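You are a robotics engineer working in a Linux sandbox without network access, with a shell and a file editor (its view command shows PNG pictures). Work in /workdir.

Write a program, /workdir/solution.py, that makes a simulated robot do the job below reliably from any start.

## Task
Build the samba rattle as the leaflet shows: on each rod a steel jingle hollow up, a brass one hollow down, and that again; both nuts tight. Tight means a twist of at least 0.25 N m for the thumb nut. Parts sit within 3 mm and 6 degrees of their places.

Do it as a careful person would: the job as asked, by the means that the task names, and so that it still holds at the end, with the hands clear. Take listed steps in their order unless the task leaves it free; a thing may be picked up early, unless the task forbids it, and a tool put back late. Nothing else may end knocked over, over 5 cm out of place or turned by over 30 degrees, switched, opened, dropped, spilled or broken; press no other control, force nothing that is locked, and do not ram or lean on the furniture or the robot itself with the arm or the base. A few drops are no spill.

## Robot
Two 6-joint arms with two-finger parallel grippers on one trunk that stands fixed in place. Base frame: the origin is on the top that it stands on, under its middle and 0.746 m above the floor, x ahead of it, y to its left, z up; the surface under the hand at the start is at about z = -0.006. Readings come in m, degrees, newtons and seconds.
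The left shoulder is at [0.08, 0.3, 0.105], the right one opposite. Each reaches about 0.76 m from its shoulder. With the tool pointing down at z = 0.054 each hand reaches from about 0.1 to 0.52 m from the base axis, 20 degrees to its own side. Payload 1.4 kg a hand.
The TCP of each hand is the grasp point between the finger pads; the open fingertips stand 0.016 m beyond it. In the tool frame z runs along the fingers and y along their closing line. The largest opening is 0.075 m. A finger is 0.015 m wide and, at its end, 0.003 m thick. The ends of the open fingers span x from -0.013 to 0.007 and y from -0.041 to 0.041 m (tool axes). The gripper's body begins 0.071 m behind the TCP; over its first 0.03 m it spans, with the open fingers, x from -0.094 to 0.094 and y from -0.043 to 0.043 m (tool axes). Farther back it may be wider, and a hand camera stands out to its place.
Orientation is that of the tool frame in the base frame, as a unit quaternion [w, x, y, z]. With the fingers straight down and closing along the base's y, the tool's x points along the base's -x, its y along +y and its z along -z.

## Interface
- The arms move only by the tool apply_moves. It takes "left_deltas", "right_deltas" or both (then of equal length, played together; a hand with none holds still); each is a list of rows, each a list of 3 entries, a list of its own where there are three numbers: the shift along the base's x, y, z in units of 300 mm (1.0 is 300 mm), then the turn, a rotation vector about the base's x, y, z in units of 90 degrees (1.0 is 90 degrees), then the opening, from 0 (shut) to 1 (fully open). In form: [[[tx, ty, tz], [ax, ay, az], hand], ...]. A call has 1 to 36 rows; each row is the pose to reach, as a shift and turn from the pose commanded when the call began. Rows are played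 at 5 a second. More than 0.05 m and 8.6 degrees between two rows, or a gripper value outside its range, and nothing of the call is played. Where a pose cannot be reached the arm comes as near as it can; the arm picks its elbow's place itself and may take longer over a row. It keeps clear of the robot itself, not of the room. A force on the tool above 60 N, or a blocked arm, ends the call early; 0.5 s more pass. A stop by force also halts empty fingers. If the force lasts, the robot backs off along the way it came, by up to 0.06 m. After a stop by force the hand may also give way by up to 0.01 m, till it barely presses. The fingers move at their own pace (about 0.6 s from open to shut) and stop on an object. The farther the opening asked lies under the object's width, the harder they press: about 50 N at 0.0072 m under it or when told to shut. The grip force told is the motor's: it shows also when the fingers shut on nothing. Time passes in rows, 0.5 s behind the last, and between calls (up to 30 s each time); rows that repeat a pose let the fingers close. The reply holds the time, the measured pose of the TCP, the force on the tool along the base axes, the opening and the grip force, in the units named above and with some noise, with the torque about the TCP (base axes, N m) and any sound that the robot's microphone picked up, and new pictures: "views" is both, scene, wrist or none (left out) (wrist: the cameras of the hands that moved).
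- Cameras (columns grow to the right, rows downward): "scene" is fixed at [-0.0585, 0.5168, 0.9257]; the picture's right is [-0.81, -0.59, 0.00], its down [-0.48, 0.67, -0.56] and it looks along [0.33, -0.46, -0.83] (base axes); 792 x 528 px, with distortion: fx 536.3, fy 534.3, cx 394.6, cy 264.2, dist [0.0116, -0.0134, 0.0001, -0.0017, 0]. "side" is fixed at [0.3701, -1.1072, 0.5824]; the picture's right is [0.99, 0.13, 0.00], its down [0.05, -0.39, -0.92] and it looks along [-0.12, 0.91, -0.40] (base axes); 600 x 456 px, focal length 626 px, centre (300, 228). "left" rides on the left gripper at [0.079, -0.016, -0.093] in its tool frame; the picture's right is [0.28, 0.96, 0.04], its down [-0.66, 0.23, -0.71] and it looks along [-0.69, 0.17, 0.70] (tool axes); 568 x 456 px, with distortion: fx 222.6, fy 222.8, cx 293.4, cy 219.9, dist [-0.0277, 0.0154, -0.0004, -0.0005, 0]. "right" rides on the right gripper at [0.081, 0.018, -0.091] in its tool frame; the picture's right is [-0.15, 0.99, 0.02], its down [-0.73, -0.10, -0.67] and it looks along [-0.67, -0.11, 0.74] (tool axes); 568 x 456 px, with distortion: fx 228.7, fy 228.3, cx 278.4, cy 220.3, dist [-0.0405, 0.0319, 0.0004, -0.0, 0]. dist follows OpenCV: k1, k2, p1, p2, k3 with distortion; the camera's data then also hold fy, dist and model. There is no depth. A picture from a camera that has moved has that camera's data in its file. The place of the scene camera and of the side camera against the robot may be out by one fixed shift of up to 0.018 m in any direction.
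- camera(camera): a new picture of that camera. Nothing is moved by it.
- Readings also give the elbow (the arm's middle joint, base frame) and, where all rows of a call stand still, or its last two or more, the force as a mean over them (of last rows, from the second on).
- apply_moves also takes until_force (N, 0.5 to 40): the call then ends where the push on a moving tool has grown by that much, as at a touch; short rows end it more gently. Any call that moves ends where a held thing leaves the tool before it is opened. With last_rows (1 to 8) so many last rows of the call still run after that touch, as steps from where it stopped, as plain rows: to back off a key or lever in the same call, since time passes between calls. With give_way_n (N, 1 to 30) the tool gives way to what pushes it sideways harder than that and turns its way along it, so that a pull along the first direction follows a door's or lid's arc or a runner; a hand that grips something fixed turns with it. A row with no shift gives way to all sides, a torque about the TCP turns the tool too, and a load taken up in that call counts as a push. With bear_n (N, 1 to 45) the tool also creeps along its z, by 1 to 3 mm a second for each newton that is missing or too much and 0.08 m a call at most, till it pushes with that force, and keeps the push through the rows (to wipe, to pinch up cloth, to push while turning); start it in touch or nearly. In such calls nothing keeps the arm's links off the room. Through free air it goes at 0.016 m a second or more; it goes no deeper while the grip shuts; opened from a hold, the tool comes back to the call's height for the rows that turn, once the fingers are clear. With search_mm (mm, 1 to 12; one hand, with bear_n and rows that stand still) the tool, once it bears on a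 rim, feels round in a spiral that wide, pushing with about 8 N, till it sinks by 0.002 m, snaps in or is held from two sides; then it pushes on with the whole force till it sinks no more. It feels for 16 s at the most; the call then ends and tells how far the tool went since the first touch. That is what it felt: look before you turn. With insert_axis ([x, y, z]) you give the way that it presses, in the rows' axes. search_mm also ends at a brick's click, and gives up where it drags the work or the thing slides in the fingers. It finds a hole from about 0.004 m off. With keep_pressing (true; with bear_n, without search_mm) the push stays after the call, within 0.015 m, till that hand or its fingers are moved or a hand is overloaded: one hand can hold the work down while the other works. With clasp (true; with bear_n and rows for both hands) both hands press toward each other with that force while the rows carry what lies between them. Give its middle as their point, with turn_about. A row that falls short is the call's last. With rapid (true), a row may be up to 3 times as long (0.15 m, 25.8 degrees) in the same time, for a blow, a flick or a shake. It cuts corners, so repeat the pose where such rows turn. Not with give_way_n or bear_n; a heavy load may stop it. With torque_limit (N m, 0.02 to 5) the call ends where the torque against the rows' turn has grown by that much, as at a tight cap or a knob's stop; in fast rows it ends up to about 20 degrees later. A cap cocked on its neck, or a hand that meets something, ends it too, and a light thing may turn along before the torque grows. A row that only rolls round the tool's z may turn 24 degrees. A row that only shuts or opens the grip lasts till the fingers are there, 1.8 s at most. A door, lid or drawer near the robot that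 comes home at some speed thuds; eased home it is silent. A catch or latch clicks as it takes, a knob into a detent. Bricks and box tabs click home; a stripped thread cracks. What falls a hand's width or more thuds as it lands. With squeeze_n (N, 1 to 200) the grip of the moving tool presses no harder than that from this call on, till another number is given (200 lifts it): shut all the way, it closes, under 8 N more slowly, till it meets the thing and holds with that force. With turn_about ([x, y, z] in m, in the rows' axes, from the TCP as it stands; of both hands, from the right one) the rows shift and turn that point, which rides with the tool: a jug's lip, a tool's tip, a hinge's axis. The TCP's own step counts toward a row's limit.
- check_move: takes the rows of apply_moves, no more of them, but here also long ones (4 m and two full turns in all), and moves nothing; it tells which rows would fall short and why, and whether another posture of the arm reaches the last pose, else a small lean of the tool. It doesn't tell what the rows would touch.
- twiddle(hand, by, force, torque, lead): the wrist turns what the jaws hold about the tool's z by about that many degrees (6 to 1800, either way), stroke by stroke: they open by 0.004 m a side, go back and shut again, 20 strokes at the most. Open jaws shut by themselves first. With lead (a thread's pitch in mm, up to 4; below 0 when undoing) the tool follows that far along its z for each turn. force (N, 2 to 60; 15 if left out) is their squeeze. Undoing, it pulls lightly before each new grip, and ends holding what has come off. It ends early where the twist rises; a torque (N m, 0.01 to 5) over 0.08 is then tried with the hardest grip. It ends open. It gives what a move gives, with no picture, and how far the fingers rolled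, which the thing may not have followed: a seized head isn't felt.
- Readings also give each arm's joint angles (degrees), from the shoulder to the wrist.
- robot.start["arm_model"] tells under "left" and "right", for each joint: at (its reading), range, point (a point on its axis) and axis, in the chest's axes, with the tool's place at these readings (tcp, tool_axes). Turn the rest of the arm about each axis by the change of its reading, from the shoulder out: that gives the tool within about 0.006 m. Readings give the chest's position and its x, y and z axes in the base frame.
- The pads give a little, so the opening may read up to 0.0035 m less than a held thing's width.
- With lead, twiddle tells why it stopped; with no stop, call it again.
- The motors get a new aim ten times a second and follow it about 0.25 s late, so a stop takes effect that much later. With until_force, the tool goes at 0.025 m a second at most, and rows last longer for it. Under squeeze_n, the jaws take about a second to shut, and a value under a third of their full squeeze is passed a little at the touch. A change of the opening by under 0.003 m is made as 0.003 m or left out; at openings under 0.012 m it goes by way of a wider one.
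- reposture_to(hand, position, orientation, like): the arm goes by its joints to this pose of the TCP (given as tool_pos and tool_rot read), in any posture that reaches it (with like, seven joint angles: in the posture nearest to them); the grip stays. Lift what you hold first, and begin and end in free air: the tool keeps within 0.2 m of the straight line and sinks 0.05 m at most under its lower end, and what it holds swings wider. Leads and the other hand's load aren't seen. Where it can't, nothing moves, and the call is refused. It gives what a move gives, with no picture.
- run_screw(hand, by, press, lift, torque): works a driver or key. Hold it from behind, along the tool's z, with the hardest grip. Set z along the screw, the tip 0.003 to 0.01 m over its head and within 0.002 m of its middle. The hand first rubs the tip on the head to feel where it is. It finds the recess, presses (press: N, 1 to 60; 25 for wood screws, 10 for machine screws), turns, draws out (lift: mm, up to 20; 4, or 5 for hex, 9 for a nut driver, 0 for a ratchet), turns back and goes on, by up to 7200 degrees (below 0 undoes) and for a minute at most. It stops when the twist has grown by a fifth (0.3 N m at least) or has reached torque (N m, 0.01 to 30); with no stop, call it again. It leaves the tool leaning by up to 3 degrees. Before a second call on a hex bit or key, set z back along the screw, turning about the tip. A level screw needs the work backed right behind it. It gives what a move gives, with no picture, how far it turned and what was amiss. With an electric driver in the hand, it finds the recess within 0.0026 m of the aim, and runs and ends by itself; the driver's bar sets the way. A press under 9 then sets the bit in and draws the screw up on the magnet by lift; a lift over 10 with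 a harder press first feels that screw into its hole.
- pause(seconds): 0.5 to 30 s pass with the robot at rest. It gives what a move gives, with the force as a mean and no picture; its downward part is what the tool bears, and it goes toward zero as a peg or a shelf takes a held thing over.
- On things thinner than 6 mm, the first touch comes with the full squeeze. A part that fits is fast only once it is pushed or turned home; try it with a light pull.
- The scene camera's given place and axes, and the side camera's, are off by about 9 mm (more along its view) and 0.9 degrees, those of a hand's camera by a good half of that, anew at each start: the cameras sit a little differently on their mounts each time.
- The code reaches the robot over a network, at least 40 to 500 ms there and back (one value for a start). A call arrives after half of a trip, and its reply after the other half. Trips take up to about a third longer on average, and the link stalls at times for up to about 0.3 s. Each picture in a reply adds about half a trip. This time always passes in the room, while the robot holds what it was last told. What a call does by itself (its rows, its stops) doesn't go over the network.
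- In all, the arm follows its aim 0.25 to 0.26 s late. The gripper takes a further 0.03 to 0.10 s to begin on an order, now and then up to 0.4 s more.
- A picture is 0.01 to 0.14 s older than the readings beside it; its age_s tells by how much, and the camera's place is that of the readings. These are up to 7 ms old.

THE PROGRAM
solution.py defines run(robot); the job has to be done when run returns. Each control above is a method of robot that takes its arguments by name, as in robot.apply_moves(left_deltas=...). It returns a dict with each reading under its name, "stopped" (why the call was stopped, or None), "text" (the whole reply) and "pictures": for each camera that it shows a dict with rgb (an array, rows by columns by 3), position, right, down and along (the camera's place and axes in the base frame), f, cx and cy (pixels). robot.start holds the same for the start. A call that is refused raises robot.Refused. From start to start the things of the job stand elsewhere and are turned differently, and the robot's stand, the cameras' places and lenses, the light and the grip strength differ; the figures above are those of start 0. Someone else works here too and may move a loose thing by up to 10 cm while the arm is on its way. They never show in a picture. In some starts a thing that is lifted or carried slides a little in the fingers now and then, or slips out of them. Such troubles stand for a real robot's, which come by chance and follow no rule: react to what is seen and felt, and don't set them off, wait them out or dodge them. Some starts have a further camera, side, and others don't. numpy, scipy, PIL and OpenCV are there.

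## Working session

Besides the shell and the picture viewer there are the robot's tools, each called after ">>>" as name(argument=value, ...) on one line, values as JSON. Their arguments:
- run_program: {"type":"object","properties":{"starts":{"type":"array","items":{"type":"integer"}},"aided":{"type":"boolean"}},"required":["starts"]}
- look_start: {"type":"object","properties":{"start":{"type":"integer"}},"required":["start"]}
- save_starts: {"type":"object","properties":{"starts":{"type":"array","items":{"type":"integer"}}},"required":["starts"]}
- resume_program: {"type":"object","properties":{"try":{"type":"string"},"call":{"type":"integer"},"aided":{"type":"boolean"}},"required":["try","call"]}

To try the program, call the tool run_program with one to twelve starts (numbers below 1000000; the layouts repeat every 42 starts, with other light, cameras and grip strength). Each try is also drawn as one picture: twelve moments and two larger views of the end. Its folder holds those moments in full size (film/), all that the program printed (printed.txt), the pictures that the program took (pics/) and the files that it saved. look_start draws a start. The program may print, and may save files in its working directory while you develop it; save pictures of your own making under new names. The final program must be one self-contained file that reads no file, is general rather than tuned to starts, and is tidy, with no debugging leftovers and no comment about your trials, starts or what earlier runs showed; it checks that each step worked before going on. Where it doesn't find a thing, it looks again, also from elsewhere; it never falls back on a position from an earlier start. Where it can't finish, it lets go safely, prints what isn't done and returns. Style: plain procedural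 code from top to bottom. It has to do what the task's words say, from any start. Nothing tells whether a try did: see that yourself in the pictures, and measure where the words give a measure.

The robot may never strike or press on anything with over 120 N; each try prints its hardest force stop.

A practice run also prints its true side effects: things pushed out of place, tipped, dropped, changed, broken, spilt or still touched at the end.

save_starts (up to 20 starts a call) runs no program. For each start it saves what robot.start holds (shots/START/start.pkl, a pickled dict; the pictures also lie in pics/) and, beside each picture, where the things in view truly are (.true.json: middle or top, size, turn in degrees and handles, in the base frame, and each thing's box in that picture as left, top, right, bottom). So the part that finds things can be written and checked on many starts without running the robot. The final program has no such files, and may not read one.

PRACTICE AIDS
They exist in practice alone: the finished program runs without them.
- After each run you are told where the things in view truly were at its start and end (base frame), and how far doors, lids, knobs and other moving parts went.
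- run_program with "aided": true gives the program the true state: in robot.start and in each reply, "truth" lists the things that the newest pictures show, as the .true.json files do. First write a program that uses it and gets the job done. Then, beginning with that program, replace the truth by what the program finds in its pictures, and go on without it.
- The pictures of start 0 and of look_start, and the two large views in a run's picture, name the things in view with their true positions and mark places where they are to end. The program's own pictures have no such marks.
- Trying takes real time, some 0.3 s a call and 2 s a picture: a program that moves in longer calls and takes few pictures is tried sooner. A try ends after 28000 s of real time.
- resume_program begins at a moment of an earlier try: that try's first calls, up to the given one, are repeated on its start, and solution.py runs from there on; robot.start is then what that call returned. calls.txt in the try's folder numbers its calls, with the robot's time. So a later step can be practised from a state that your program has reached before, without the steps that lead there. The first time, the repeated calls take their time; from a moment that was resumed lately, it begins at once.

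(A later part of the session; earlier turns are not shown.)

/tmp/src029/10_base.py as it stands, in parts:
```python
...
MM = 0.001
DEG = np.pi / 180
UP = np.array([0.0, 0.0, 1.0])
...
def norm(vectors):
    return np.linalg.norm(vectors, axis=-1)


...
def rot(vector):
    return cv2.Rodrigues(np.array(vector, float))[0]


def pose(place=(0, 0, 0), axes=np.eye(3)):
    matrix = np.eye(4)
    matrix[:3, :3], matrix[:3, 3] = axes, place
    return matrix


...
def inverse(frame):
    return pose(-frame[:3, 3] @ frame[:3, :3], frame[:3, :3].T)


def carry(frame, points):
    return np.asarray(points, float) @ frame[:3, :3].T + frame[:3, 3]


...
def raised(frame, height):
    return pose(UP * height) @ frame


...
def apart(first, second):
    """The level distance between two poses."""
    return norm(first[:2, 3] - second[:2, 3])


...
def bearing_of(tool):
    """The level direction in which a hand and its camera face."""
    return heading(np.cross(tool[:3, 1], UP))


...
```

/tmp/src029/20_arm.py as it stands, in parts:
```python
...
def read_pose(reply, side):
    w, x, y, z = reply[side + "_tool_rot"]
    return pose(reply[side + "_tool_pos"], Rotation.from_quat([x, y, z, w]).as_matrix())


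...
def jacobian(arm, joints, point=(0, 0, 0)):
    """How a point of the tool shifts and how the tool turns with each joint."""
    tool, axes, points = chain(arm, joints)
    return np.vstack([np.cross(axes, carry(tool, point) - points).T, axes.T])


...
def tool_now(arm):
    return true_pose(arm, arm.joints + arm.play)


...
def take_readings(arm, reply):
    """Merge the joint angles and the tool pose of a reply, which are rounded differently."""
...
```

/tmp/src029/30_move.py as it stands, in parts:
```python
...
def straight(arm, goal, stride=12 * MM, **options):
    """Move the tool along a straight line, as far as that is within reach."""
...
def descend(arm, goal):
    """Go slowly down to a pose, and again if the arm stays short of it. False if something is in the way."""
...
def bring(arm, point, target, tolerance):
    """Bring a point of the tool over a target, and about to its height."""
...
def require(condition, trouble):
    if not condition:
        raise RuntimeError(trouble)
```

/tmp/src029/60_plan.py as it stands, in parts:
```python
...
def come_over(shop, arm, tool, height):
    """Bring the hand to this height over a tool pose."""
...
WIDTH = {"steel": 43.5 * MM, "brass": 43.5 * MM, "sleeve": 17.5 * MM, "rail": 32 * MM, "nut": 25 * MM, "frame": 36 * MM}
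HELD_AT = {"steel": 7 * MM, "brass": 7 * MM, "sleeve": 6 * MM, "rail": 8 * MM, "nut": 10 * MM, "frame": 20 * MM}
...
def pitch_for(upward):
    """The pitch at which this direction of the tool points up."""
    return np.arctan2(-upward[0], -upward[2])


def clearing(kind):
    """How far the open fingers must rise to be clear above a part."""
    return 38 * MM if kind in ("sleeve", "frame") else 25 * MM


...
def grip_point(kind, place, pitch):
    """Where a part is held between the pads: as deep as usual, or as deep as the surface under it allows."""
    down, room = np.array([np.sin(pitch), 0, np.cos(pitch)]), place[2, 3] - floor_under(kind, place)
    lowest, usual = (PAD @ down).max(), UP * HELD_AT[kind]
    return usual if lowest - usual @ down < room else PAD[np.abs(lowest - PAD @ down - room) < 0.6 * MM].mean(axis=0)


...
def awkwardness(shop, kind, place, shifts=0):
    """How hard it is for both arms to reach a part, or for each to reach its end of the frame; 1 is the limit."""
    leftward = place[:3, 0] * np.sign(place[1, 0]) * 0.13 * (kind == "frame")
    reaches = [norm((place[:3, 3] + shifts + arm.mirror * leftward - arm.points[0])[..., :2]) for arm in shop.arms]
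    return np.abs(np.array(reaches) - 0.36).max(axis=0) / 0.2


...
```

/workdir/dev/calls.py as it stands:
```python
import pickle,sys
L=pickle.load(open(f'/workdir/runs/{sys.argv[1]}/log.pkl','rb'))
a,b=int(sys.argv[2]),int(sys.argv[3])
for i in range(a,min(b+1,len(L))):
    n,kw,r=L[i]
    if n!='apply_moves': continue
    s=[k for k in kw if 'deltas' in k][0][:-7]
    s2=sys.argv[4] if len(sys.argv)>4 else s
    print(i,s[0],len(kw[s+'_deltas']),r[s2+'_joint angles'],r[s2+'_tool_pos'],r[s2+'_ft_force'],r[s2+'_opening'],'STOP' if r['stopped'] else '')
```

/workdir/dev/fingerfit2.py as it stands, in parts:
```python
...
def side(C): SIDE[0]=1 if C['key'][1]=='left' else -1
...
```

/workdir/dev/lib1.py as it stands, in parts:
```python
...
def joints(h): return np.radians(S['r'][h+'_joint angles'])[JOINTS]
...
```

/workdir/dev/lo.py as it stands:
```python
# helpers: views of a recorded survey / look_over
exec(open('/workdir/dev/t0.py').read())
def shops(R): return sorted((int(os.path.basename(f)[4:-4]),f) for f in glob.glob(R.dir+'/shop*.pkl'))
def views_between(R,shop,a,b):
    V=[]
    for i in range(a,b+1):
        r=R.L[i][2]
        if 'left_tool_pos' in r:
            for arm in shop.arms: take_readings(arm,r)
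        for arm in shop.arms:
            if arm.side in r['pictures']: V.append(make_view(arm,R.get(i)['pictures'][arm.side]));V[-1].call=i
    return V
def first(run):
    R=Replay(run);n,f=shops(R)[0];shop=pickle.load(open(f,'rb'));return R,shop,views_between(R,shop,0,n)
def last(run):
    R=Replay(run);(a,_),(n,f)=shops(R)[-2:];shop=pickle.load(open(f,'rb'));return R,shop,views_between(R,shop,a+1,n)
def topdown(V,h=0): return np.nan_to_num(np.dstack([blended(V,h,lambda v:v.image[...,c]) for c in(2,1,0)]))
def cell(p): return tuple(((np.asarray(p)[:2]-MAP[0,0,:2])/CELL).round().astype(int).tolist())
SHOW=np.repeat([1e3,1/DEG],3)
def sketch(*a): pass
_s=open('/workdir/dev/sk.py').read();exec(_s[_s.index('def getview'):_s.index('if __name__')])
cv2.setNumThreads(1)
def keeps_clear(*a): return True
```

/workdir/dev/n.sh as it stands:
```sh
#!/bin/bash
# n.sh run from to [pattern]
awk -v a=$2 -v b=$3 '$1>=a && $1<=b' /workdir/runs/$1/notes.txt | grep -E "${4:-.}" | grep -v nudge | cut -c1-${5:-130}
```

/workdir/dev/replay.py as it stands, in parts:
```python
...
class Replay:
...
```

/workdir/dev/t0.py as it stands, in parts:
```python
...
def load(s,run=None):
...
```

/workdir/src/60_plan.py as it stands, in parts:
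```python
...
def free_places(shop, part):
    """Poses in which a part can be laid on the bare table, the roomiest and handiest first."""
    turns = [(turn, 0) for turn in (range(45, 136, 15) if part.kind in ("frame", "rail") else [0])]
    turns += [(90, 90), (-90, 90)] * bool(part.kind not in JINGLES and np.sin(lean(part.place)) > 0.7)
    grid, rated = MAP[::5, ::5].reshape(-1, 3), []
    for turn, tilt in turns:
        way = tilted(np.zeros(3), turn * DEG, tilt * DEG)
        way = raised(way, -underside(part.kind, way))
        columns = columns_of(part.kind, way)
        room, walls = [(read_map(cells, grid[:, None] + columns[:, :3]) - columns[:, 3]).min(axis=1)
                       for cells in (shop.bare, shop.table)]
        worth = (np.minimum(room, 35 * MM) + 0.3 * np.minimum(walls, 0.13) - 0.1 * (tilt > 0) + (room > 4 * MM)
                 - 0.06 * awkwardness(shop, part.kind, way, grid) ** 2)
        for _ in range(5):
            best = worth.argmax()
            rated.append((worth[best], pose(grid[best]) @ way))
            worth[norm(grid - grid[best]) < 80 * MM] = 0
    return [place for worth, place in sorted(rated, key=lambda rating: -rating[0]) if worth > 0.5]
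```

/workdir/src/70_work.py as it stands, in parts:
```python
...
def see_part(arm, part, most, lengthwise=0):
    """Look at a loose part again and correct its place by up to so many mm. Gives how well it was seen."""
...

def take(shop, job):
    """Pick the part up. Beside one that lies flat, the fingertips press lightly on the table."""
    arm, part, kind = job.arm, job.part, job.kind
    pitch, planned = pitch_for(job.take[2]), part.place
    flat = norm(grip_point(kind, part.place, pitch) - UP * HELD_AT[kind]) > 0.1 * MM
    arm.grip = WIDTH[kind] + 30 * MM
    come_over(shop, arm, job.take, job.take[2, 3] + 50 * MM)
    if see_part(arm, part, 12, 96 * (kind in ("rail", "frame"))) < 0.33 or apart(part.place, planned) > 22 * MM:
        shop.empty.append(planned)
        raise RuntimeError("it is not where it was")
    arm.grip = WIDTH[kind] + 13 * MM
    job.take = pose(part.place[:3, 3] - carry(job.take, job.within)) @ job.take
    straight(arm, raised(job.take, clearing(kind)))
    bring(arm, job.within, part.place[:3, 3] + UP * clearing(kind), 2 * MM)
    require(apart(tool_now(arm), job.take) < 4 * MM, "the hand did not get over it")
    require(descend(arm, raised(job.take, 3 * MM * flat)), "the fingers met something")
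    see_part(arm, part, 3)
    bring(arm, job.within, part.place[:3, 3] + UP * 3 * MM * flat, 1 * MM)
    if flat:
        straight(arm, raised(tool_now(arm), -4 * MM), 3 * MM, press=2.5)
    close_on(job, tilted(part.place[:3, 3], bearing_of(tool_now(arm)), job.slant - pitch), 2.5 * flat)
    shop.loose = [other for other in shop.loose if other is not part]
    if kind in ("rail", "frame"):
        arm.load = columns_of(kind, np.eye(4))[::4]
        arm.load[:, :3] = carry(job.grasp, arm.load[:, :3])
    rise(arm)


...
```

View /tmp/a.png

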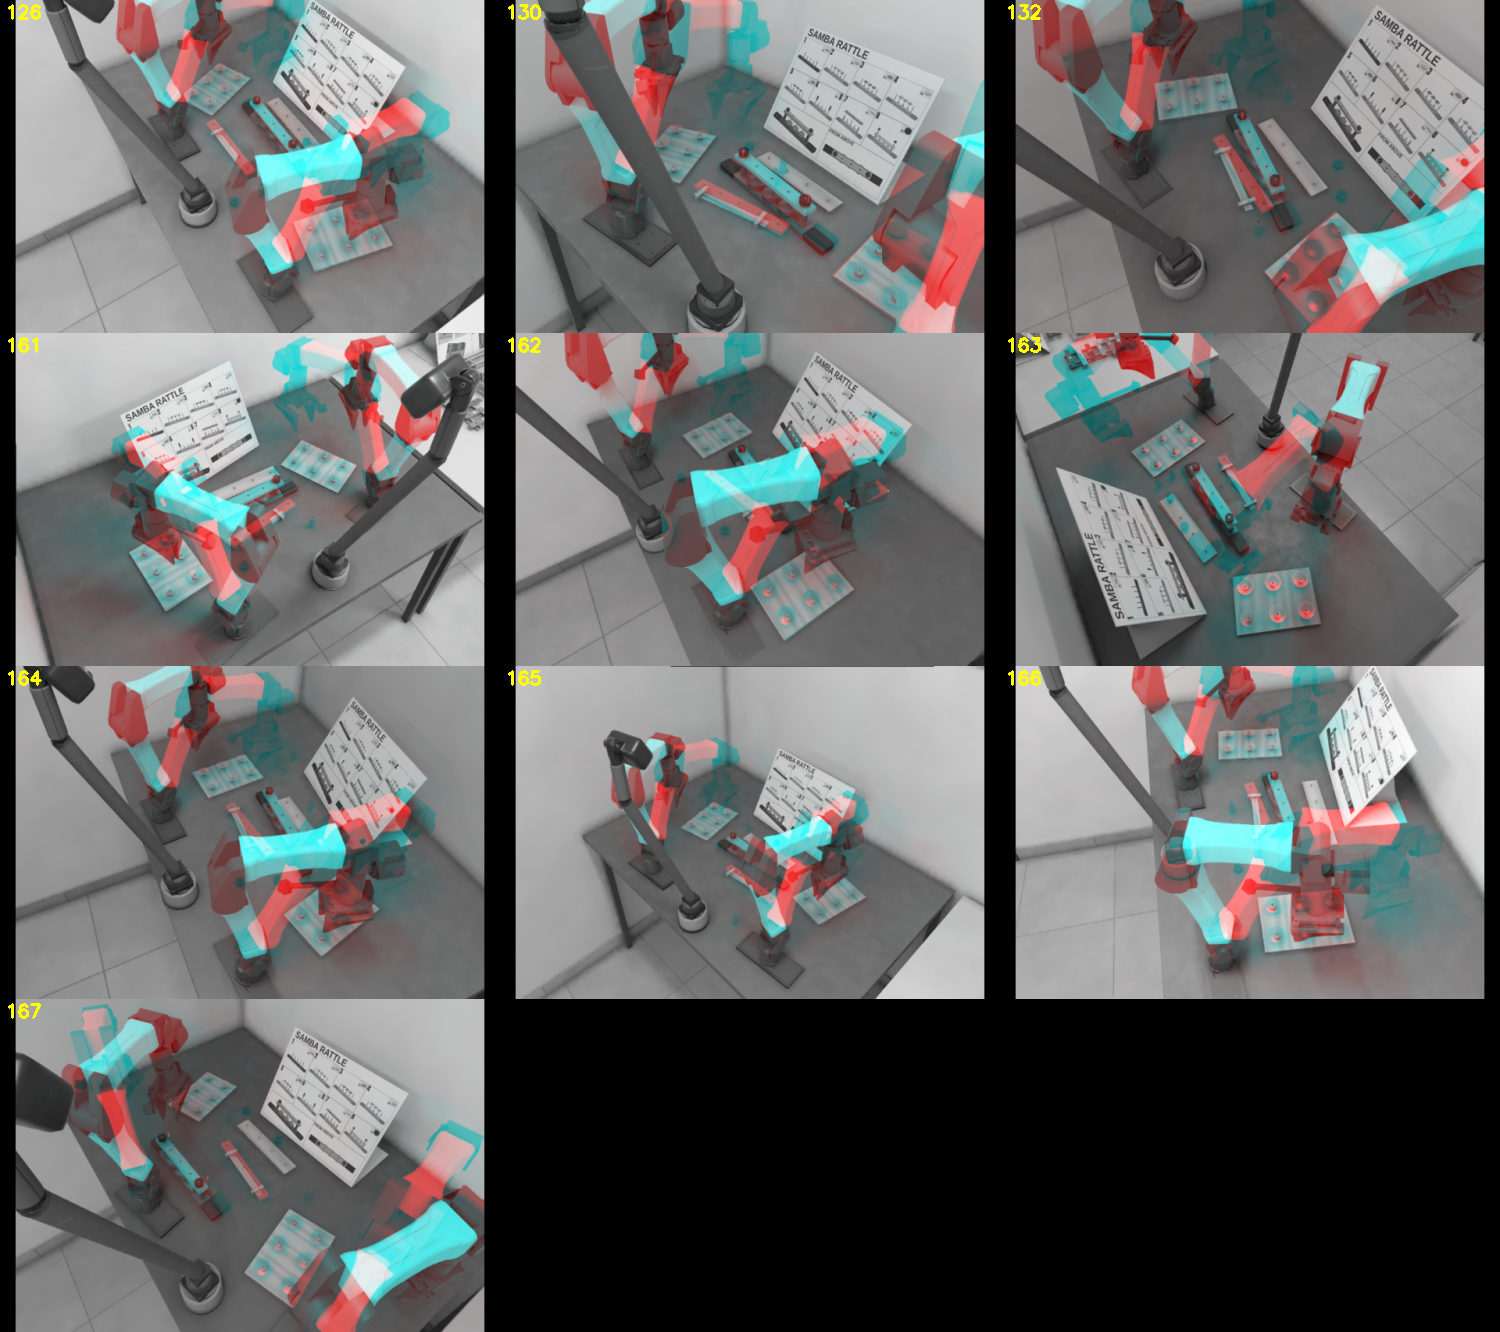

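```bash
cd /workdir && dev/n.sh 029_start163 566 585 . 130; python3 dev/calls.py 029_start163 579 584 | cut -c1-200; echo; dev/n.sh 029_start130 112 185 . 130 | head -12; echo;  dev/n.sh 028_start194 112 185 . 130 | head -12; echo; dev/n.sh 029_start167 2000 2100 . 130 | tail -22; python3 dev/sk.py 029_start130 1 1 119; cp /tmp/a.png /tmp/b.png; python3 dev/sk.py 028_start194 1 1 119; python3 -c "
import cv2,numpy as np
cv2.imwrite('/tmp/a.png',np.hstack([cv2.imread('/tmp/b.png'),cv2.imread('/tmp/a.png')]))"
```

```text
569 frame [-0.37  1.18  0.39  0.03  0.   -0.03] 0.55
569 on pin [-1.01  0.21  2.23  0.08 -0.39 -0.01] 0.81
569 PLAN sleeve 106 left (30, 30, 0.55)
574 part [-6.8  -2.26 -0.96 -0.06  0.05  0.33] 0.81
583 TROUBLE the fingers met something
579 l 2 [46.4, 53.6, 0.0, 44.4, 58.0, 78.5, -14.6] [0.4173, -0.1078, 0.0509] [0.5, 1.0, -1.3] 0.0308 
580 l 2 [46.4, 53.3, 0.0, 44.3, 58.0, 78.5, -14.7] [0.418, -0.1081, 0.0543] [5.2, -5.5, 1.6] 0.0308 
581 l 12 [46.5, 50.7, 0.0, 53.2, 45.1, 80.4, -15.6] [0.4362, -0.1204, 0.0437] [2.7, -2.5, 4.5] 0.0311 
582 l 10 [46.4, 50.7, 0.0, 53.8, 44.5, 80.5, -15.7] [0.4379, -0.1193, 0.0416] [-0.5, 2.4, 7.4] 0.0311 
583 l 13 [46.4, 50.6, 0.0, 54.1, 44.0, 80.4, -15.0] [0.4374, -0.1204, 0.0413] [2.8, -0.1, 6.7] 0.0311 
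584 l 5 [46.4, 50.7, 0.0, 54.0, 43.2, 80.1, -14.7] [0.4389, -0.1231, 0.0425] [-0.4, 2.1, 3.2] 0.0311 

112 held [ 0.22  0.08  0.25 -0.05 -0.1  -0.03] 0.7 0.84
112 frame [ 0.13 -0.   -0.34 -0.01 -0.3  -0.13] 0.81
112 miss [0.22 0.26 1.41] -0.0
114 held [ 0.22  0.08  0.25 -0.05 -0.1  -0.03] 1.5 0.81
114 frame [-0.49  0.4  -0.34  0.07 -0.15  0.02] 0.81
114 sunk [-0.1   0.51  9.99] [0.5, 0.1, 2.0]
115 down [-0.52  0.81 30.41] [-0.9, 0.0, 1.5]
119 frame [-0.27 -0.38 -0.54 -0.04  0.23 -0.06] 0.83
119 on pin [-0.6   0.5   4.35  0.54  2.98  0.03] 0.84
119 TROUBLE it is not down
179 frame [ 1.03  0.27 -0.18  0.28  0.04  0.17] 0.88
179 on pin [ 0.49 -0.03 -0.26 -0.06 -0.26  0.05] 0.93

112 held [-0.14  0.07 -0.47 -0.2   0.09 -0.06] 1.3 0.83
112 frame [-0.26 -0.45  0.38  0.12  0.04 -0.01] 0.74
112 miss [ 0.22 -0.24  1.14] -0.0
114 held [-0.14  0.07 -0.47 -0.2   0.09 -0.06] 5.4 0.78
114 frame [-1.03  0.19  0.12  0.19  0.06  0.36] 0.74
114 sunk [ 0.69  0.52 10.2 ] [-0.5, 0.0, -0.2]
115 down [ 0.52  0.38 28.5 ] [-0.3, -0.5, 0.4]
119 frame [-0.81  0.07  0.02  0.2   0.2   0.04] 0.73
119 on pin [-0.65  0.24  5.58 -0.29  3.74  0.01] 0.89
119 TROUBLE it is not down
151 TRAVEL [4.44 6.34 4.27 5.26]
179 frame [ 0.14 -0.55  0.21  0.2  -0.05 -0.14] 0.75

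2007 wind 39 True -0.1 -0.02 [-0.1, -0.1, 6.5] [2.1, 4.1, 5.6] 25.0
2008 wind 75 True -0.1 0.06 [-0.4, -0.3, 7.9] [0.5, -3.3, 2.4] 25.0
2009 wind 105 True -0.1 -0.02 [0.3, -0.2, 7.1] [0.1, -4.1, 1.2] 25.0
2012 frame [ 0.8  -0.21  1.03  0.19 -0.08  0.03] 0.65
2012 on pin [-0.37  0.43  0.01  0.79  0.85 -2.43] 0.71
2017 wind 3 True 0.4 0.02 [0.9, -0.4, 6.6] [1.3, 4.6, 5.6] 24.7
2018 wind 39 True 0.1 0.07 [0.0, -0.9, 7.0] [1.8, 4.3, 5.1] 24.7
2019 !! apply_moves stopped in row 7 (right hand): the torque grew by the amount asked; the commanded pose is now the measured one
2020 wind 68 False 7.0 -0.09 [0.0, -0.2, 8.4] [-0.2, 0.8, -2.2] 24.7
2021 wind 71 True 1.7 0.16 [-0.2, -0.4, 7.0] [0.6, -3.1, 1.8] 24.7
2022 wind 74 True 2.2 0.28 [0.4, -0.5, 7.6] [1.1, -2.3, 2.0] 24.7
2023 wind 77 True 3.1 0.31 [-1.1, -0.5, 8.7] [0.2, -1.0, 0.7] 24.7
2024 wind 80 True 3.0 0.29 [0.4, 0.4, 9.1] [0.0, -3.2, 1.0] 24.7
2025 wind 83 True 3.4 0.3 [0.6, -0.6, 10.3] [0.1, -2.1, -0.8] 24.7
2026 wind 86 True 3.1 0.27 [0.7, -0.8, 11.1] [-0.1, -4.3, -0.1] 24.7
2027 wind 89 True 3.9 0.34 [-0.6, -0.3, 11.0] [0.6, -1.4, 0.5] 24.7
2028 wind 92 True 3.7 0.41 [0.6, -0.9, 10.9] [-0.9, -5.9, 1.3] 24.7
2029 wind 95 True 4.0 0.43 [1.1, 0.0, 11.9] [0.1, -3.1, 1.3] 24.7
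2030 wind 98 True 4.3 0.4 [1.4, 0.3, 11.4] [-1.3, -0.3, 0.6] 24.7
2031 wind 101 True 4.4 0.42 [0.6, -0.2, 12.3] [-0.6, -3.6, 0.2] 24.7
2032 wind 104 True 4.8 0.49 [1.3, -0.6, 11.2] [-0.8, -2.4, 0.1] 24.7
2035 TROUBLE the frame is not where it was
```

View /tmp/a.png

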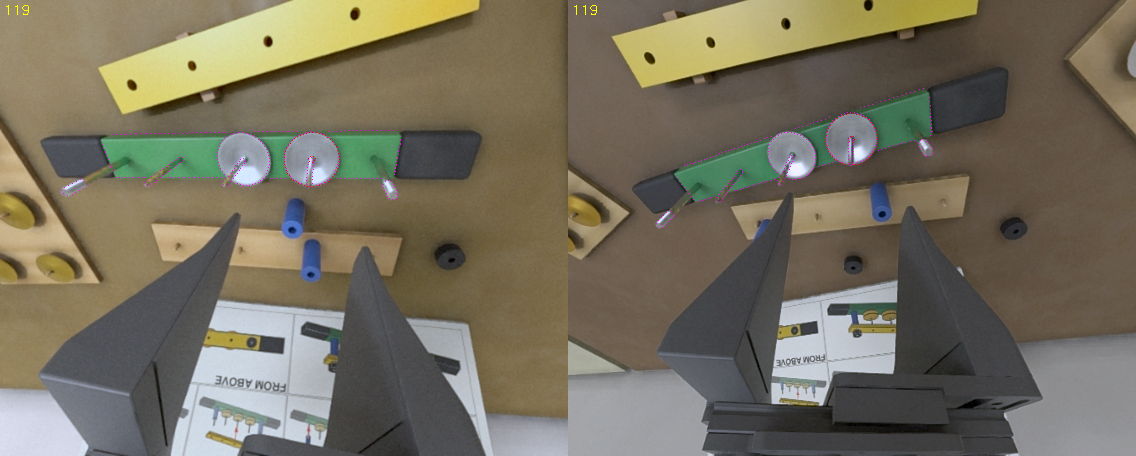

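```bash
cd /workdir && python3 dev/calls.py 029_start163 572 588 | cut -c1-200; dev/n.sh 029_start163 640 665 . 130; python3 - <<'E'
exec(open('/workdir/dev/lo.py').read())
R=Replay('029_start163')
ks=[i for i in range(574,665) if 'sketch' in R.L[i][2]];print(ks)
E

```

```text
572 l 11 [46.5, 44.5, 0.0, 42.7, 60.1, 78.4, -15.1] [0.416, -0.1075, 0.1412] [-3.4, 2.8, -1.3] 0.0479 
573 l 8 [45.7, 54.7, 0.0, 38.8, 61.7, 79.1, -16.0] [0.4275, -0.104, 0.0675] [-3.2, 3.7, -1.7] 0.0479 
575 l 4 [46.4, 53.0, 0.0, 46.1, 56.9, 79.2, -15.1] [0.4189, -0.1055, 0.0485] [-0.9, -0.2, 0.7] 0.0308 
576 l 3 [46.6, 53.0, 0.0, 44.4, 58.3, 79.4, -14.6] [0.4172, -0.1069, 0.0555] [-5.8, 6.2, -2.0] 0.0308 
577 l 3 [46.5, 53.4, 0.0, 44.5, 58.5, 78.6, -14.6] [0.4155, -0.1067, 0.0523] [0.5, -0.3, 0.9] 0.0308 
578 l 5 [46.4, 53.6, 0.0, 44.4, 57.9, 78.5, -14.6] [0.4174, -0.1082, 0.0508] [-1.5, 1.1, -0.6] 0.0308 
579 l 2 [46.4, 53.6, 0.0, 44.4, 58.0, 78.5, -14.6] [0.4173, -0.1078, 0.0509] [0.5, 1.0, -1.3] 0.0308 
580 l 2 [46.4, 53.3, 0.0, 44.3, 58.0, 78.5, -14.7] [0.418, -0.1081, 0.0543] [5.2, -5.5, 1.6] 0.0308 
581 l 12 [46.5, 50.7, 0.0, 53.2, 45.1, 80.4, -15.6] [0.4362, -0.1204, 0.0437] [2.7, -2.5, 4.5] 0.0311 
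582 l 10 [46.4, 50.7, 0.0, 53.8, 44.5, 80.5, -15.7] [0.4379, -0.1193, 0.0416] [-0.5, 2.4, 7.4] 0.0311 
583 l 13 [46.4, 50.6, 0.0, 54.1, 44.0, 80.4, -15.0] [0.4374, -0.1204, 0.0413] [2.8, -0.1, 6.7] 0.0311 
584 l 5 [46.4, 50.7, 0.0, 54.0, 43.2, 80.1, -14.7] [0.4389, -0.1231, 0.0425] [-0.4, 2.1, 3.2] 0.0311 
585 l 7 [46.8, 52.4, 0.0, 42.4, 56.2, 78.8, -14.0] [0.4251, -0.1215, 0.0756] [1.7, -0.9, 0.0] 0.0308 
586 l 5 [47.2, 50.4, 0.0, 31.6, 65.0, 78.0, -13.2] [0.4171, -0.1217, 0.143] [-3.8, 3.1, -1.1] 0.0308 
587 l 17 [-0.4, 0.5, 0.0, 88.0, 85.8, 89.5, 0.9] [0.3055, 0.2998, 0.1917] [-0.2, -0.9, -0.4] 0.0749 
588 l 2 [-0.4, 0.5, 0.0, 88.0, 85.8, 89.6, 0.4] [0.3057, 0.2999, 0.1918] [-0.3, 0.1, -0.5] 0.0749 
646 frame [ 0.74 -0.21 -0.11  0.15 -0.38  0.12] 0.61
646 on pin [ 0.05 -1.    9.4  -0.42  1.31 -0.  ] 0.0
646 TROUBLE it is not on the frame
646 frame [-0.01  0.   -0.1   0.16 -0.37 -0.  ] 0.67
646 find sleeve [314.65 -38.68  23.28] 0 0.26
646 find sleeve [ 420.86 -130.41   22.38] 0 0.73
646 find rail [222.1   65.76  18.37] 0 0.7
646 find nut [444.94  63.71  18.56] 0 0.71
646 find nut [418.   -50.89  18.48] 0 0.8
646 checkpoint
646 PLAN sleeve 106 right (30, 30, 0.51)
649 part [-1.09 -0.34  0.09  0.08 -0.12  1.57] 0.73
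652 part [-0.51 -0.23  0.25  0.17 -0.06  1.25] 0.72
655 gripped 17.1 42.4 [-0.84  0.    5.31]
659 held [-0.63 -0.04  0.18 -0.14 -0.22  0.08] 1.8 0.8
659 frame [ 2.2   1.35  0.44 -0.12 -0.03  0.05] 0.54
661 held [-0.63 -0.04  0.18 -0.14 -0.22  0.08] 0.8 0.77
661 frame [-0.94 -0.79  1.77 -0.03 -0.27 -0.18] 0.52
661 miss [-1.54 -3.47 -6.67] 0.0
[574, 646, 649, 652, 659, 661]
```

```bash
cd /workdir && python3 dev/sk.py 029_start163 2 2.2 120,60,440,330 574 649; grep "find sleeve" runs/029_start163/notes.txt; python3 dev/aims.py 029_start163 573 584
```

```text
61 find sleeve [ 362.04 -118.91   21.64] 0 0.78
61 find sleeve [ 415.62 -123.13   22.37] 0 0.79
646 find sleeve [314.65 -38.68  23.28] 0 0.26
646 find sleeve [ 420.86 -130.41   22.38] 0 0.73
573 l 8 841.2 [55.95 37.58 62.22] [-0.38  1.28 -1.21  0.51  0.17 -0.19] [0.76 1.03 5.92] 
575 l 4 843.3 [52.72 45.55 56.91] [ 0.15 -0.27 -0.52  0.03  0.42  0.34] [-0.25 -0.09  0.27] 
576 l 3 844.6 [54.42 42.73 59.11] [ 0.16  1.4  -1.7   0.79  0.33  0.18] [0.99 1.65 9.72] 
577 l 3 846.0 [54.44 43.88 58.69] [ 0.04  1.08 -0.6   0.18 -0.27 -0.03] [-0.34 -0.27 -0.77] 
578 l 5 847.8 [53.17 44.01 57.94] [-0.01 -0.46 -0.41  0.02  0.06 -0.06] [0.28 0.39 2.13] 
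579 l 2 849.0 [52.79 44.03 58.15] [-0.07 -0.81 -0.38  0.13 -0.05 -0.02] [0.51 0.35 0.82] 
580 l 2 850.2 [52.42 44.09 58.19] [-0.08 -0.87 -0.22  0.18 -0.09  0.06] [-0.84 -1.46 -8.76] 
581 l 12 853.4 [52.61 54.56 48.24] [ 0.27  1.88  1.37  3.16 -0.74  0.37] [-1.97 -1.75 -6.26] 
582 l 10 856.2 [53.83 55.64 50.42] [ 0.55  3.13  1.88  5.96 -1.95  1.25] [-2.89 -1.56 -1.5 ] 
583 l 13 859.6 [53.83 56.06 50.42] [ 0.81  3.22  1.98  6.44 -3.05  1.46] [-2.78 -2.04 -5.52] 
584 l 5 861.4 [51.27 55.28 45.42] [ 0.58  0.61  1.27  2.19 -1.61  0.79] [-1.21 -0.53  0.28] 
```

View /tmp/a.png

```text
The path /tmp/a.png does not exist. Please provide a valid path.
```

```bash
cd /workdir && sed -n '/if __name__/,$p' dev/sk.py; ls -la /tmp/*.png | tail -3
```

```text
if __name__=='__main__':
    R=Replay(sys.argv[1]);cols=int(sys.argv[2]);sc=float(sys.argv[3]);A=sys.argv[4:];crop=None;shop=getshop(R)
    if ',' in A[0]: crop=list(map(int,A.pop(0).split(',')))
    I=[]
    for a in A: a=list(map(int,a.split('-')));I+=[i for i in range(a[0],min(a[-1]+1,len(R.L))) if R.L[i][2]['pictures']]
    ims=[draw(*getview(R,i,shop),sc,crop) if 'sketch' in R.L[i][2] else cv2.resize(list(R.get(i)['pictures'].values())[0]['rgb'][...,::-1],None,fx=sc,fy=sc) for i in I]
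    mont(ims,cols,'/tmp/a.png',1,I)
-rw-r--r-- 1 agent agent 3566247 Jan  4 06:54 /tmp/m6.png
-rw-r--r-- 1 agent agent 2498024 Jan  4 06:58 /tmp/td0.png
-rw-r--r-- 1 agent agent 2887883 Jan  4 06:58 /tmp/td1.png
```

```bash
cd /workdir && df -h /tmp /workdir | cat; cat dev/mont.py; python3 dev/sk.py 029_start163 2 2.2 120,60,440,330 574 649; ls -la /tmp/a.png; du -sh runs /tmp 2>/dev/null
```

```text
Filesystem      Size  Used Avail Use% Mounted on
/dev/vda        252G   13G   69G  16% /
/dev/vda        252G   13G   69G  16% /
import sys,cv2,numpy as np
def mont(ims,cols,out,scale=1.0,labels=None):
    ims=[cv2.resize(i,None,fx=scale,fy=scale,interpolation=cv2.INTER_CUBIC if scale>1 else cv2.INTER_AREA) for i in ims]
    H=max(i.shape[0] for i in ims);W=max(i.shape[1] for i in ims)
    rows=(len(ims)+cols-1)//cols
    M=np.zeros((rows*H,cols*W,3),np.uint8)
    for k,i in enumerate(ims):
        i=i.copy()
        if labels: cv2.putText(i,str(labels[k]),(3,14),0,0.45,(0,255,255),1)
        M[k//cols*H:k//cols*H+i.shape[0],k%cols*W:k%cols*W+i.shape[1]]=i
    cv2.imwrite(out,M)
if __name__=='__main__':
    cols=int(sys.argv[1]);sc=float(sys.argv[2]);fs=sys.argv[3:]
    crop=None
    if ',' in fs[0]: crop=list(map(int,fs.pop(0).split(',')))
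    ims=[cv2.imread(f) for f in fs]
    if crop: ims=[i[crop[1]:crop[3],crop[0]:crop[2]] for i in ims]
    mont(ims,cols,'/tmp/a.png',sc,[f.split('/')[-1][:-4] for f in fs])
-rw-r--r-- 1 agent agent 871576 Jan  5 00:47 /tmp/a.png
9.6G	runs
579M	/tmp
```

View /tmp/a.png

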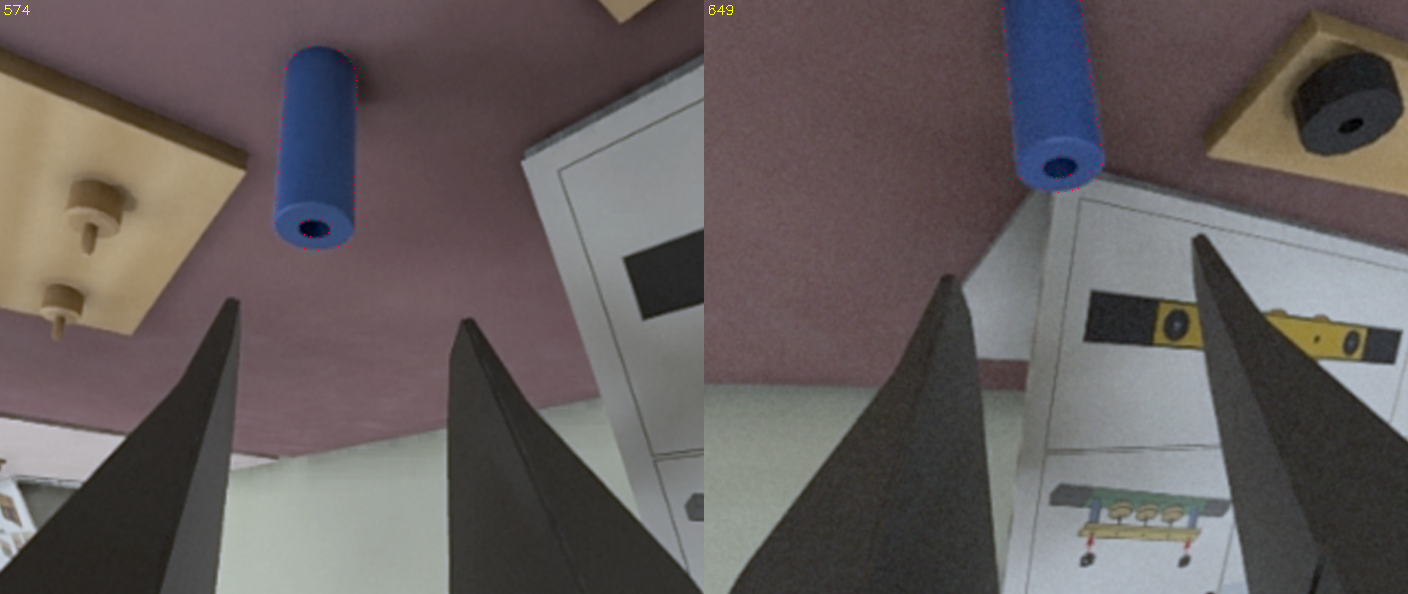

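```bash
cd /workdir && python3 - <<'E'
exec(open('/workdir/dev/lo.py').read())
R=Replay('029_start163');shop=pickle.load(open(shops(R)[0][1],'rb'));arm=shop.arms[0]
place=R.L[574][2]['sketch'][-1][0][1];print(place[:3,3]/MM)
p=R.L[574][2]['pictures']['left'];p0=R.L[0][2]['pictures']['left']
m=carry(inverse(read_pose(R.L[0][2],'left')),p0['position'])
print((np.array(p['position'])-carry(read_pose(R.L[573][2],'left'),m))/MM,p.get('age_s'))
for i in range(570,586):
    r=R.L[i][2]
    if 'left_tool_pos' in r:
        take_readings(arm,r);t=tool_now(arm)
        print(i,t[:3,3]/MM,carry(inverse(t),place[:3,3])/MM,carry(inverse(t),place[:3,3]+UP*22.5*MM)/MM,round(bearing_of(t)/DEG),arm.play/DEG)
E
```

```text
[ 408.82 -125.39   21.41]
[-0.25 -0.36  0.28] 0.042
570 [220.18 371.75 196.75] [  23.9  -536.52  158.29] [  19.06 -535.86  136.33] 20 [-0.16  0.03  0.    0.02 -0.06  0.05]
571 [217.55 116.23 207.58] [-244.14  -18.31  263.98] [-250.39  -17.82  242.37] -49 [-0.16 -0.03  0.    0.02  0.06  0.05]
572 [ 406.88 -121.72  155.06] [ 79.    -4.45 107.79] [65.15 -3.67 90.07] -65 [-0.16 -0.03  0.    0.02  0.06  0.05]
573 [ 416.48 -120.38   78.58] [27.7  -9.51 49.94] [16.33 -9.32 30.53] -65 [ 0.16 -0.03  0.   -0.02 -0.06  0.05]
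575 [ 409.86 -119.38   58.73] [14.03 -3.42 34.94] [ 2.95 -3.46 15.36] -65 [-0.16  0.03  0.    0.02 -0.06 -0.05]
576 [ 408.35 -121.11   66.2 ] [18.64 -1.32 40.93] [ 7.5  -1.36 21.38] -65 [-0.16 -0.01  0.   -0.02 -0.06 -0.05]
577 [ 406.04 -121.46   62.85] [16.15  1.47 38.44] [ 5.13  1.14 18.82] -65 [-0.03 -0.03  0.   -0.02  0.06 -0.05]
578 [ 407.24 -123.27   61.42] [17.55  1.13 36.03] [ 6.41  0.79 16.48] -65 [ 0.04 -0.03  0.    0.02  0.06 -0.05]
579 [ 407.08 -123.12   61.39] [17.33  1.23 36.12] [ 6.2   0.88 16.56] -65 [ 0.06 -0.01  0.   -0.02  0.06 -0.04]
580 [ 407.5  -123.59   64.51] [19.64  1.01 38.42] [ 8.4   0.71 18.93] -65 [ 0.08  0.03  0.   -0.02  0.03  0.04]
581 [ 425.45 -134.27   56.06] [ 32.13 -13.15  18.73] [ 19.01 -11.9    0.49] -65 [-0.07  0.03  0.    0.02 -0.06  0.05]
582 [ 425.83 -134.25   53.99] [ 31.02 -13.47  16.89] [ 17.88 -12.16  -1.33] -65 [ 0.1   0.03  0.    0.02 -0.06  0.05]
583 [ 425.87 -134.9    53.71] [ 31.55 -12.93  16.18] [ 18.32 -11.73  -1.98] -64 [ 0.07  0.03  0.    0.02  0.05 -0.05]
584 [ 427.2  -137.81   55.57] [ 35.5  -12.84  15.28] [ 22.   -11.7   -2.68] -64 [ 0.1  -0.03  0.    0.02  0.06 -0.05]
585 [ 416.06 -135.42   87.77] [47.52 -2.89 47.85] [34.81 -2.66 29.29] -65 [-0.16 -0.03  0.   -0.02  0.06 -0.05]
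```

```bash
cd /workdir && cat > dev/t_backlash.py <<'E'
exec(open('/workdir/dev/lo.py').read())
for d in sorted(glob.glob('/workdir/runs/02[89]_start*')):
    run=os.path.basename(d);R=Replay(run);shop=pickle.load(open(shops(R)[0][1],'rb'))
    Bs=np.arange(0,0.5,0.02)*DEG;res=[]
    for arm in shop.arms:
        play=np.zeros(len(Bs));prev=None;rows=[]
        take_readings(arm,R.L[0][2]);arm.play*=0
        for i,(name,kw,r) in enumerate(R.L):
            if 'left_tool_pos' in r:
                q=arm.joints[0];take_readings(arm,r);play=np.clip(play-(arm.joints[0]-q),-Bs,Bs)
            sk=r.get('sketch')
            if sk and sk[0]==arm.side and len(sk[-1])==2 and isinstance(sk[-1][0][0],str) and not isinstance(sk[-1][1][0],str):
                fr=sk[-1][1][1];tool=sk[2];J=jacobian(arm,arm.joints)[:2,0]
                if prev is not None and i-prev[0]<10:
                    local=carry(inverse(prev[1]),tool[:3,3]*[1,1,0.5]);mv=(carry(fr,local)-carry(prev[1],local))[:2]
                    ang=mv@J/(J@J)
                    rows.append(ang+(play-arm.play[0])-prev[2])
                prev=i,fr,play-arm.play[0]
        if len(rows)>8:
            e=np.mean(np.minimum(np.abs(np.array(rows)/DEG),0.3),axis=0);res.append('%s n%3d best %.2f err %.3f (at .16: %.3f)'%(arm.side[0],len(rows),Bs[e.argmin()]/DEG,e.min(),e[8]))
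    print(run[-3:],' | '.join(res),flush=True)
E
python3 dev/t_backlash.py
```

```text
153 l n 44 best 0.16 err 0.042 (at .16: 0.042) | r n 45 best 0.14 err 0.029 (at .16: 0.030)
154 l n 44 best 0.18 err 0.038 (at .16: 0.039) | r n 27 best 0.16 err 0.026 (at .16: 0.026)
155 l n 49 best 0.06 err 0.096 (at .16: 0.100) | r n 61 best 0.16 err 0.025 (at .16: 0.025)
156 l n 50 best 0.12 err 0.053 (at .16: 0.057)
157 l n 30 best 0.12 err 0.040 (at .16: 0.045) | r n100 best 0.14 err 0.025 (at .16: 0.026)
158 l n 97 best 0.10 err 0.046 (at .16: 0.048) | r n 25 best 0.08 err 0.031 (at .16: 0.032)
159 l n 27 best 0.10 err 0.048 (at .16: 0.064) | r n 36 best 0.10 err 0.067 (at .16: 0.070)
160 l n 50 best 0.22 err 0.044 (at .16: 0.045)
189 l n 56 best 0.16 err 0.053 (at .16: 0.053)
194 l n 57 best 0.12 err 0.058 (at .16: 0.061)
126 l n 31 best 0.18 err 0.043 (at .16: 0.043) | r n 42 best 0.10 err 0.030 (at .16: 0.035)
130 l n 34 best 0.12 err 0.045 (at .16: 0.052) | r n 46 best 0.40 err 0.027 (at .16: 0.027)
132 l n 33 best 0.08 err 0.058 (at .16: 0.067) | r n 34 best 0.16 err 0.038 (at .16: 0.038)
161 l n 35 best 0.16 err 0.030 (at .16: 0.030) | r n 35 best 0.16 err 0.050 (at .16: 0.050)
162 l n 38 best 0.12 err 0.029 (at .16: 0.033) | r n 43 best 0.12 err 0.044 (at .16: 0.045)
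163 l n 50 best 0.10 err 0.108 (at .16: 0.111) | r n 42 best 0.16 err 0.023 (at .16: 0.023)
164 l n 48 best 0.14 err 0.030 (at .16: 0.031) | r n 33 best 0.22 err 0.039 (at .16: 0.040)
165 l n 45 best 0.14 err 0.026 (at .16: 0.027) | r n 33 best 0.14 err 0.051 (at .16: 0.052)
166 l n 32 best 0.12 err 0.043 (at .16: 0.045) | r n 31 best 0.12 err 0.040 (at .16: 0.040)
167 l n 83 best 0.14 err 0.083 (at .16: 0.084)
```

View /workdir/runs/028_start155/film.png

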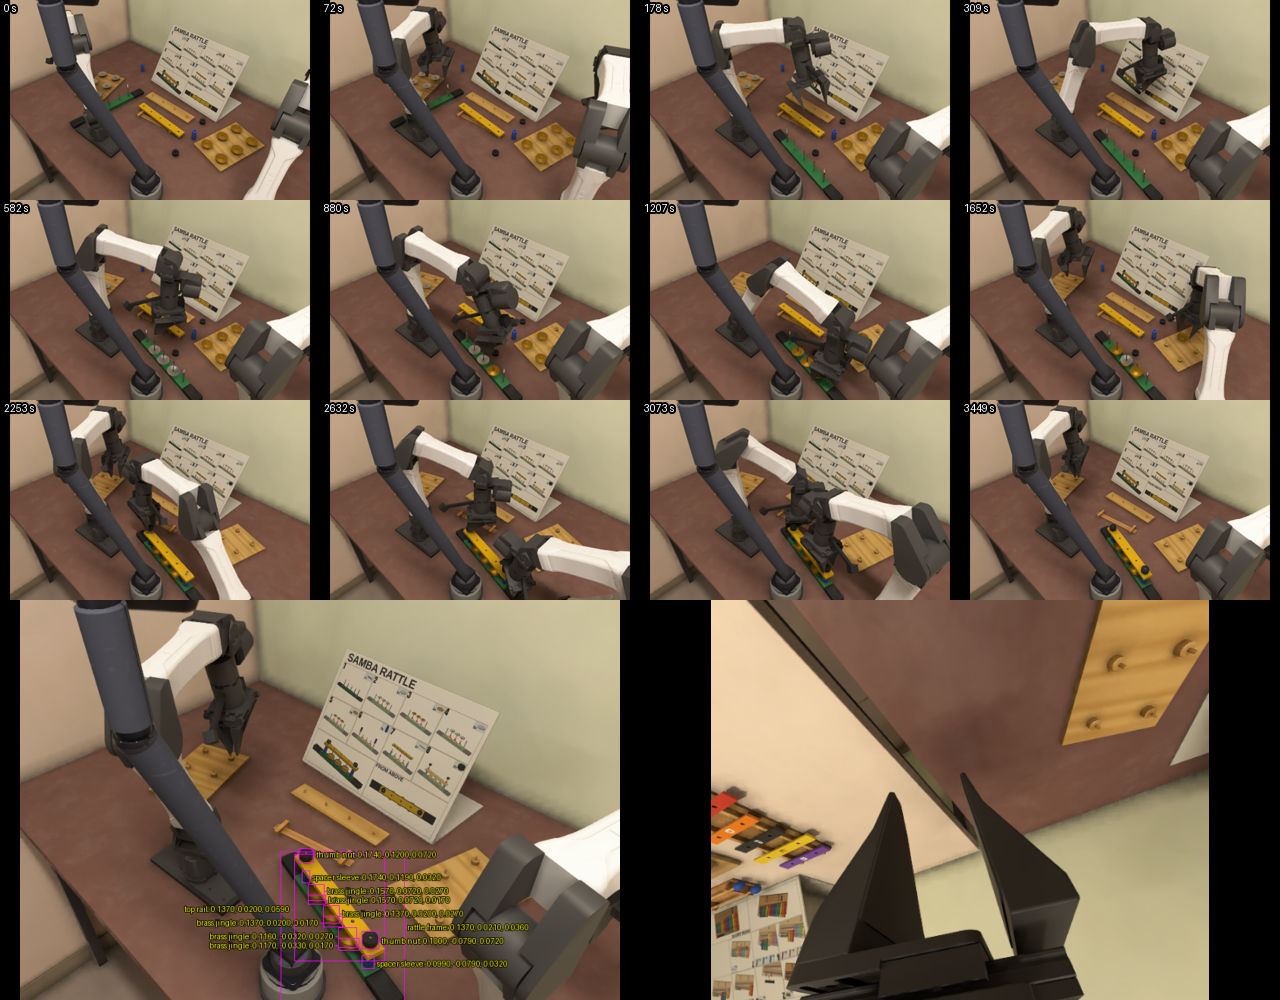

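```bash
cd /workdir && grep -E "PLAN|STROKE|LAY" runs/028_start155/notes.txt | cut -c1-70 | tr '\n' ';'; python3 - <<'E'
exec(open('/workdir/dev/lo.py').read())
from collections import Counter
R=Replay('028_start155');print(Counter(n for n,_,_ in R.L))
import json
for s in range(42):
    fs=glob.glob(f'/workdir/shots/{s}/pics/*.true.json')
    best=None
    for f in fs:
        t=json.load(open(f));t=t if isinstance(t,list) else t.get('things',t)
        for x in t:
            if 'frame' in str(x.get('name','')): best=x
    if best:
        m=np.array(best['middle']);tn=[v for k,v in best.items() if 'turn' in k][0]
        p=pose(m,rot(UP*tn*DEG));sh=SimpleNamespace(arms=[SimpleNamespace(mirror=k,points=np.array([[0.06,0.3*k,0]])) for k in(1,-1)])
        a=awkwardness(sh,'frame',p)
        if a>0.75: print(s,m[:2],tn,round(a,2))
E
```

```text
70 LAY frame left (0, 0, 5.44) [120.  20.   0.];187 PLAN steel 56 left (0, 0, 0.0);232 PLAN steel 0 left (0, 0, 0.02);272 PLAN steel -56 left (0, 0, 0.0);1267 PLAN brass 56 left (30, 30, 0.51);1732 PLAN brass -56 left (24, 24, 0.33);1901 PLAN brass 0 left (36, 36, 0.8);2050 PLAN steel 56 left (0, 0, 0.02);2101 PLAN steel 0 left (0, 0, 0.0);2142 PLAN steel -56 left (6, 6, 0.09);2362 PLAN brass -56 left (0, 0, 0.0);2498 PLAN brass 56 left (12, 12, 0.08);2578 PLAN brass 0 left (12, 12, 0.19);2643 PLAN brass 0 right (0, 0, 0.15);2875 PLAN sleeve 106 right (0, 0, 0.0);2928 PLAN sleeve -106 left (18, 18, 0.37);3018 PLAN rail 0 left (0, 0, 0.32);3103 PLAN rail 0 right (18, 18, 0.29);3309 PLAN nut -106 right (6, 6, 0.29);3605 PLAN nut 106 right (0, 0, 1.24);3645 STROKE -106.0 left 0 180;3890 STROKE 106.0 right 6 180;Counter({'check_move': 2479, 'apply_moves': 1273, 'camera': 353, 'start': 1})Traceback (most recent call last):
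  File "<stdin>", line 13, in <module>
KeyError: 'middle'
```

```bash
cd /workdir && python3 - <<'E'
exec(open('dev/ed.py').read())
s=open('src/70_work.py').read()
a=s.index('def take(shop, job):');b=s.index('    require(descend(arm')
s=s[:a]+'''def approach(shop, job):
    """Bring the open fingers just over the part. If it is seen off its known place, look a second time."""
    arm, part, kind, planned = job.arm, job.part, job.kind, job.part.place
    arm.grip = WIDTH[kind] + 30 * MM
    come_over(shop, arm, job.take, job.take[2, 3] + 50 * MM)
    for _ in range(2):
        if see_part(arm, part, 12, 96 * (kind in BARS)) < 0.33 or apart(part.place, planned) > 22 * MM:
            shop.empty.append(planned)
            raise RuntimeError("it is not where it was")
        arm.grip = WIDTH[kind] + 13 * MM
        job.take = pose(part.place[:3, 3] - carry(job.take, job.within)) @ job.take
        straight(arm, raised(job.take, clearing(kind)))
        bring(arm, job.within, part.place[:3, 3] + UP * clearing(kind), 2 * MM)
        if apart(part.place, planned) < 4 * MM:
            break
    require(apart(tool_now(arm), job.take) < 4 * MM, "the hand did not get over it")


def take(shop, job):
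    """Pick the part up. Beside one that lies flat, the fingertips press lightly on the table."""
    arm, part, kind = job.arm, job.part, job.kind
    pitch = pitch_for(job.take[2])
    flat = norm(grip_point(kind, part.place, pitch) - UP * HELD_AT[kind]) > 0.1 * MM
    approach(shop, job)
'''+s[b:]
open('src/70_work.py','w').write(s)
E
grep -n '"rail", "frame"\|"frame", "rail"\|^JINGLES' src/*.py; sed -i 's/("rail", "frame")/BARS/; s/("frame", "rail")/BARS/' src/*.py; sed -i 's/^JINGLES = \(.*\)$/JINGLES = \1\nBARS = ("frame", "rail")/' src/42_parts.py; sed -n 1,20p src/42_parts.py; sed -n '/^def take(/,/^def gauge/p' src/70_work.py
```

```text
src/42_parts.py:15:JINGLES = ("steel", "brass")
src/47_fine.py:15:    if kind in ("frame", "rail"):
src/60_plan.py:194:    if kind in ("rail", "frame"):
src/60_plan.py:293:    turns = [(turn, 0) for turn in (range(45, 136, 15) if part.kind in ("frame", "rail") else [0])]
src/70_work.py:127:    if kind in ("rail", "frame"):


# ---------------------------------------------------------------- the parts

def ring(radius, *heights, x=0, count=36):
    angles = np.arange(count) * 2 * np.pi / count
    return MM * np.array([[x + radius * np.cos(a), radius * np.sin(a), z] for z in heights for a in angles])


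def corners(xs, ys, zs):
    return MM * np.array(list(product(xs, ys, zs)))


RODS, POSTS = (-56, 0, 56), (-106, 106)    # in mm along the frame
JINGLES = ("steel", "brass")
BARS = ("frame", "rail")
COUNT = {"steel": 6, "brass": 6, "sleeve": 2, "rail": 1, "nut": 2}

# A part is drawn from convex pieces, from the top down, each in its colour or as a mere mark.
SHAPES = {
def take(shop, job):
    """Pick the part up. Beside one that lies flat, the fingertips press lightly on the table."""
    arm, part, kind = job.arm, job.part, job.kind
    pitch = pitch_for(job.take[2])
    flat = norm(grip_point(kind, part.place, pitch) - UP * HELD_AT[kind]) > 0.1 * MM
    approach(shop, job)
    require(descend(arm, raised(job.take, 3 * MM * flat)), "the fingers met something")
    see_part(arm, part, 3)
    bring(arm, job.within, part.place[:3, 3] + UP * 3 * MM * flat, 1 * MM)
    if flat:
        straight(arm, raised(tool_now(arm), -4 * MM), 3 * MM, press=2.5)
    close_on(job, tilted(part.place[:3, 3], bearing_of(tool_now(arm)), job.slant - pitch), 2.5 * flat)
    shop.loose = [other for other in shop.loose if other is not part]
    if kind in BARS:
        arm.load = columns_of(kind, np.eye(4))[::4]
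        arm.load[:, :3] = carry(job.grasp, arm.load[:, :3])
    rise(arm)


def gauge(shop, job, along=4, across=3):
```

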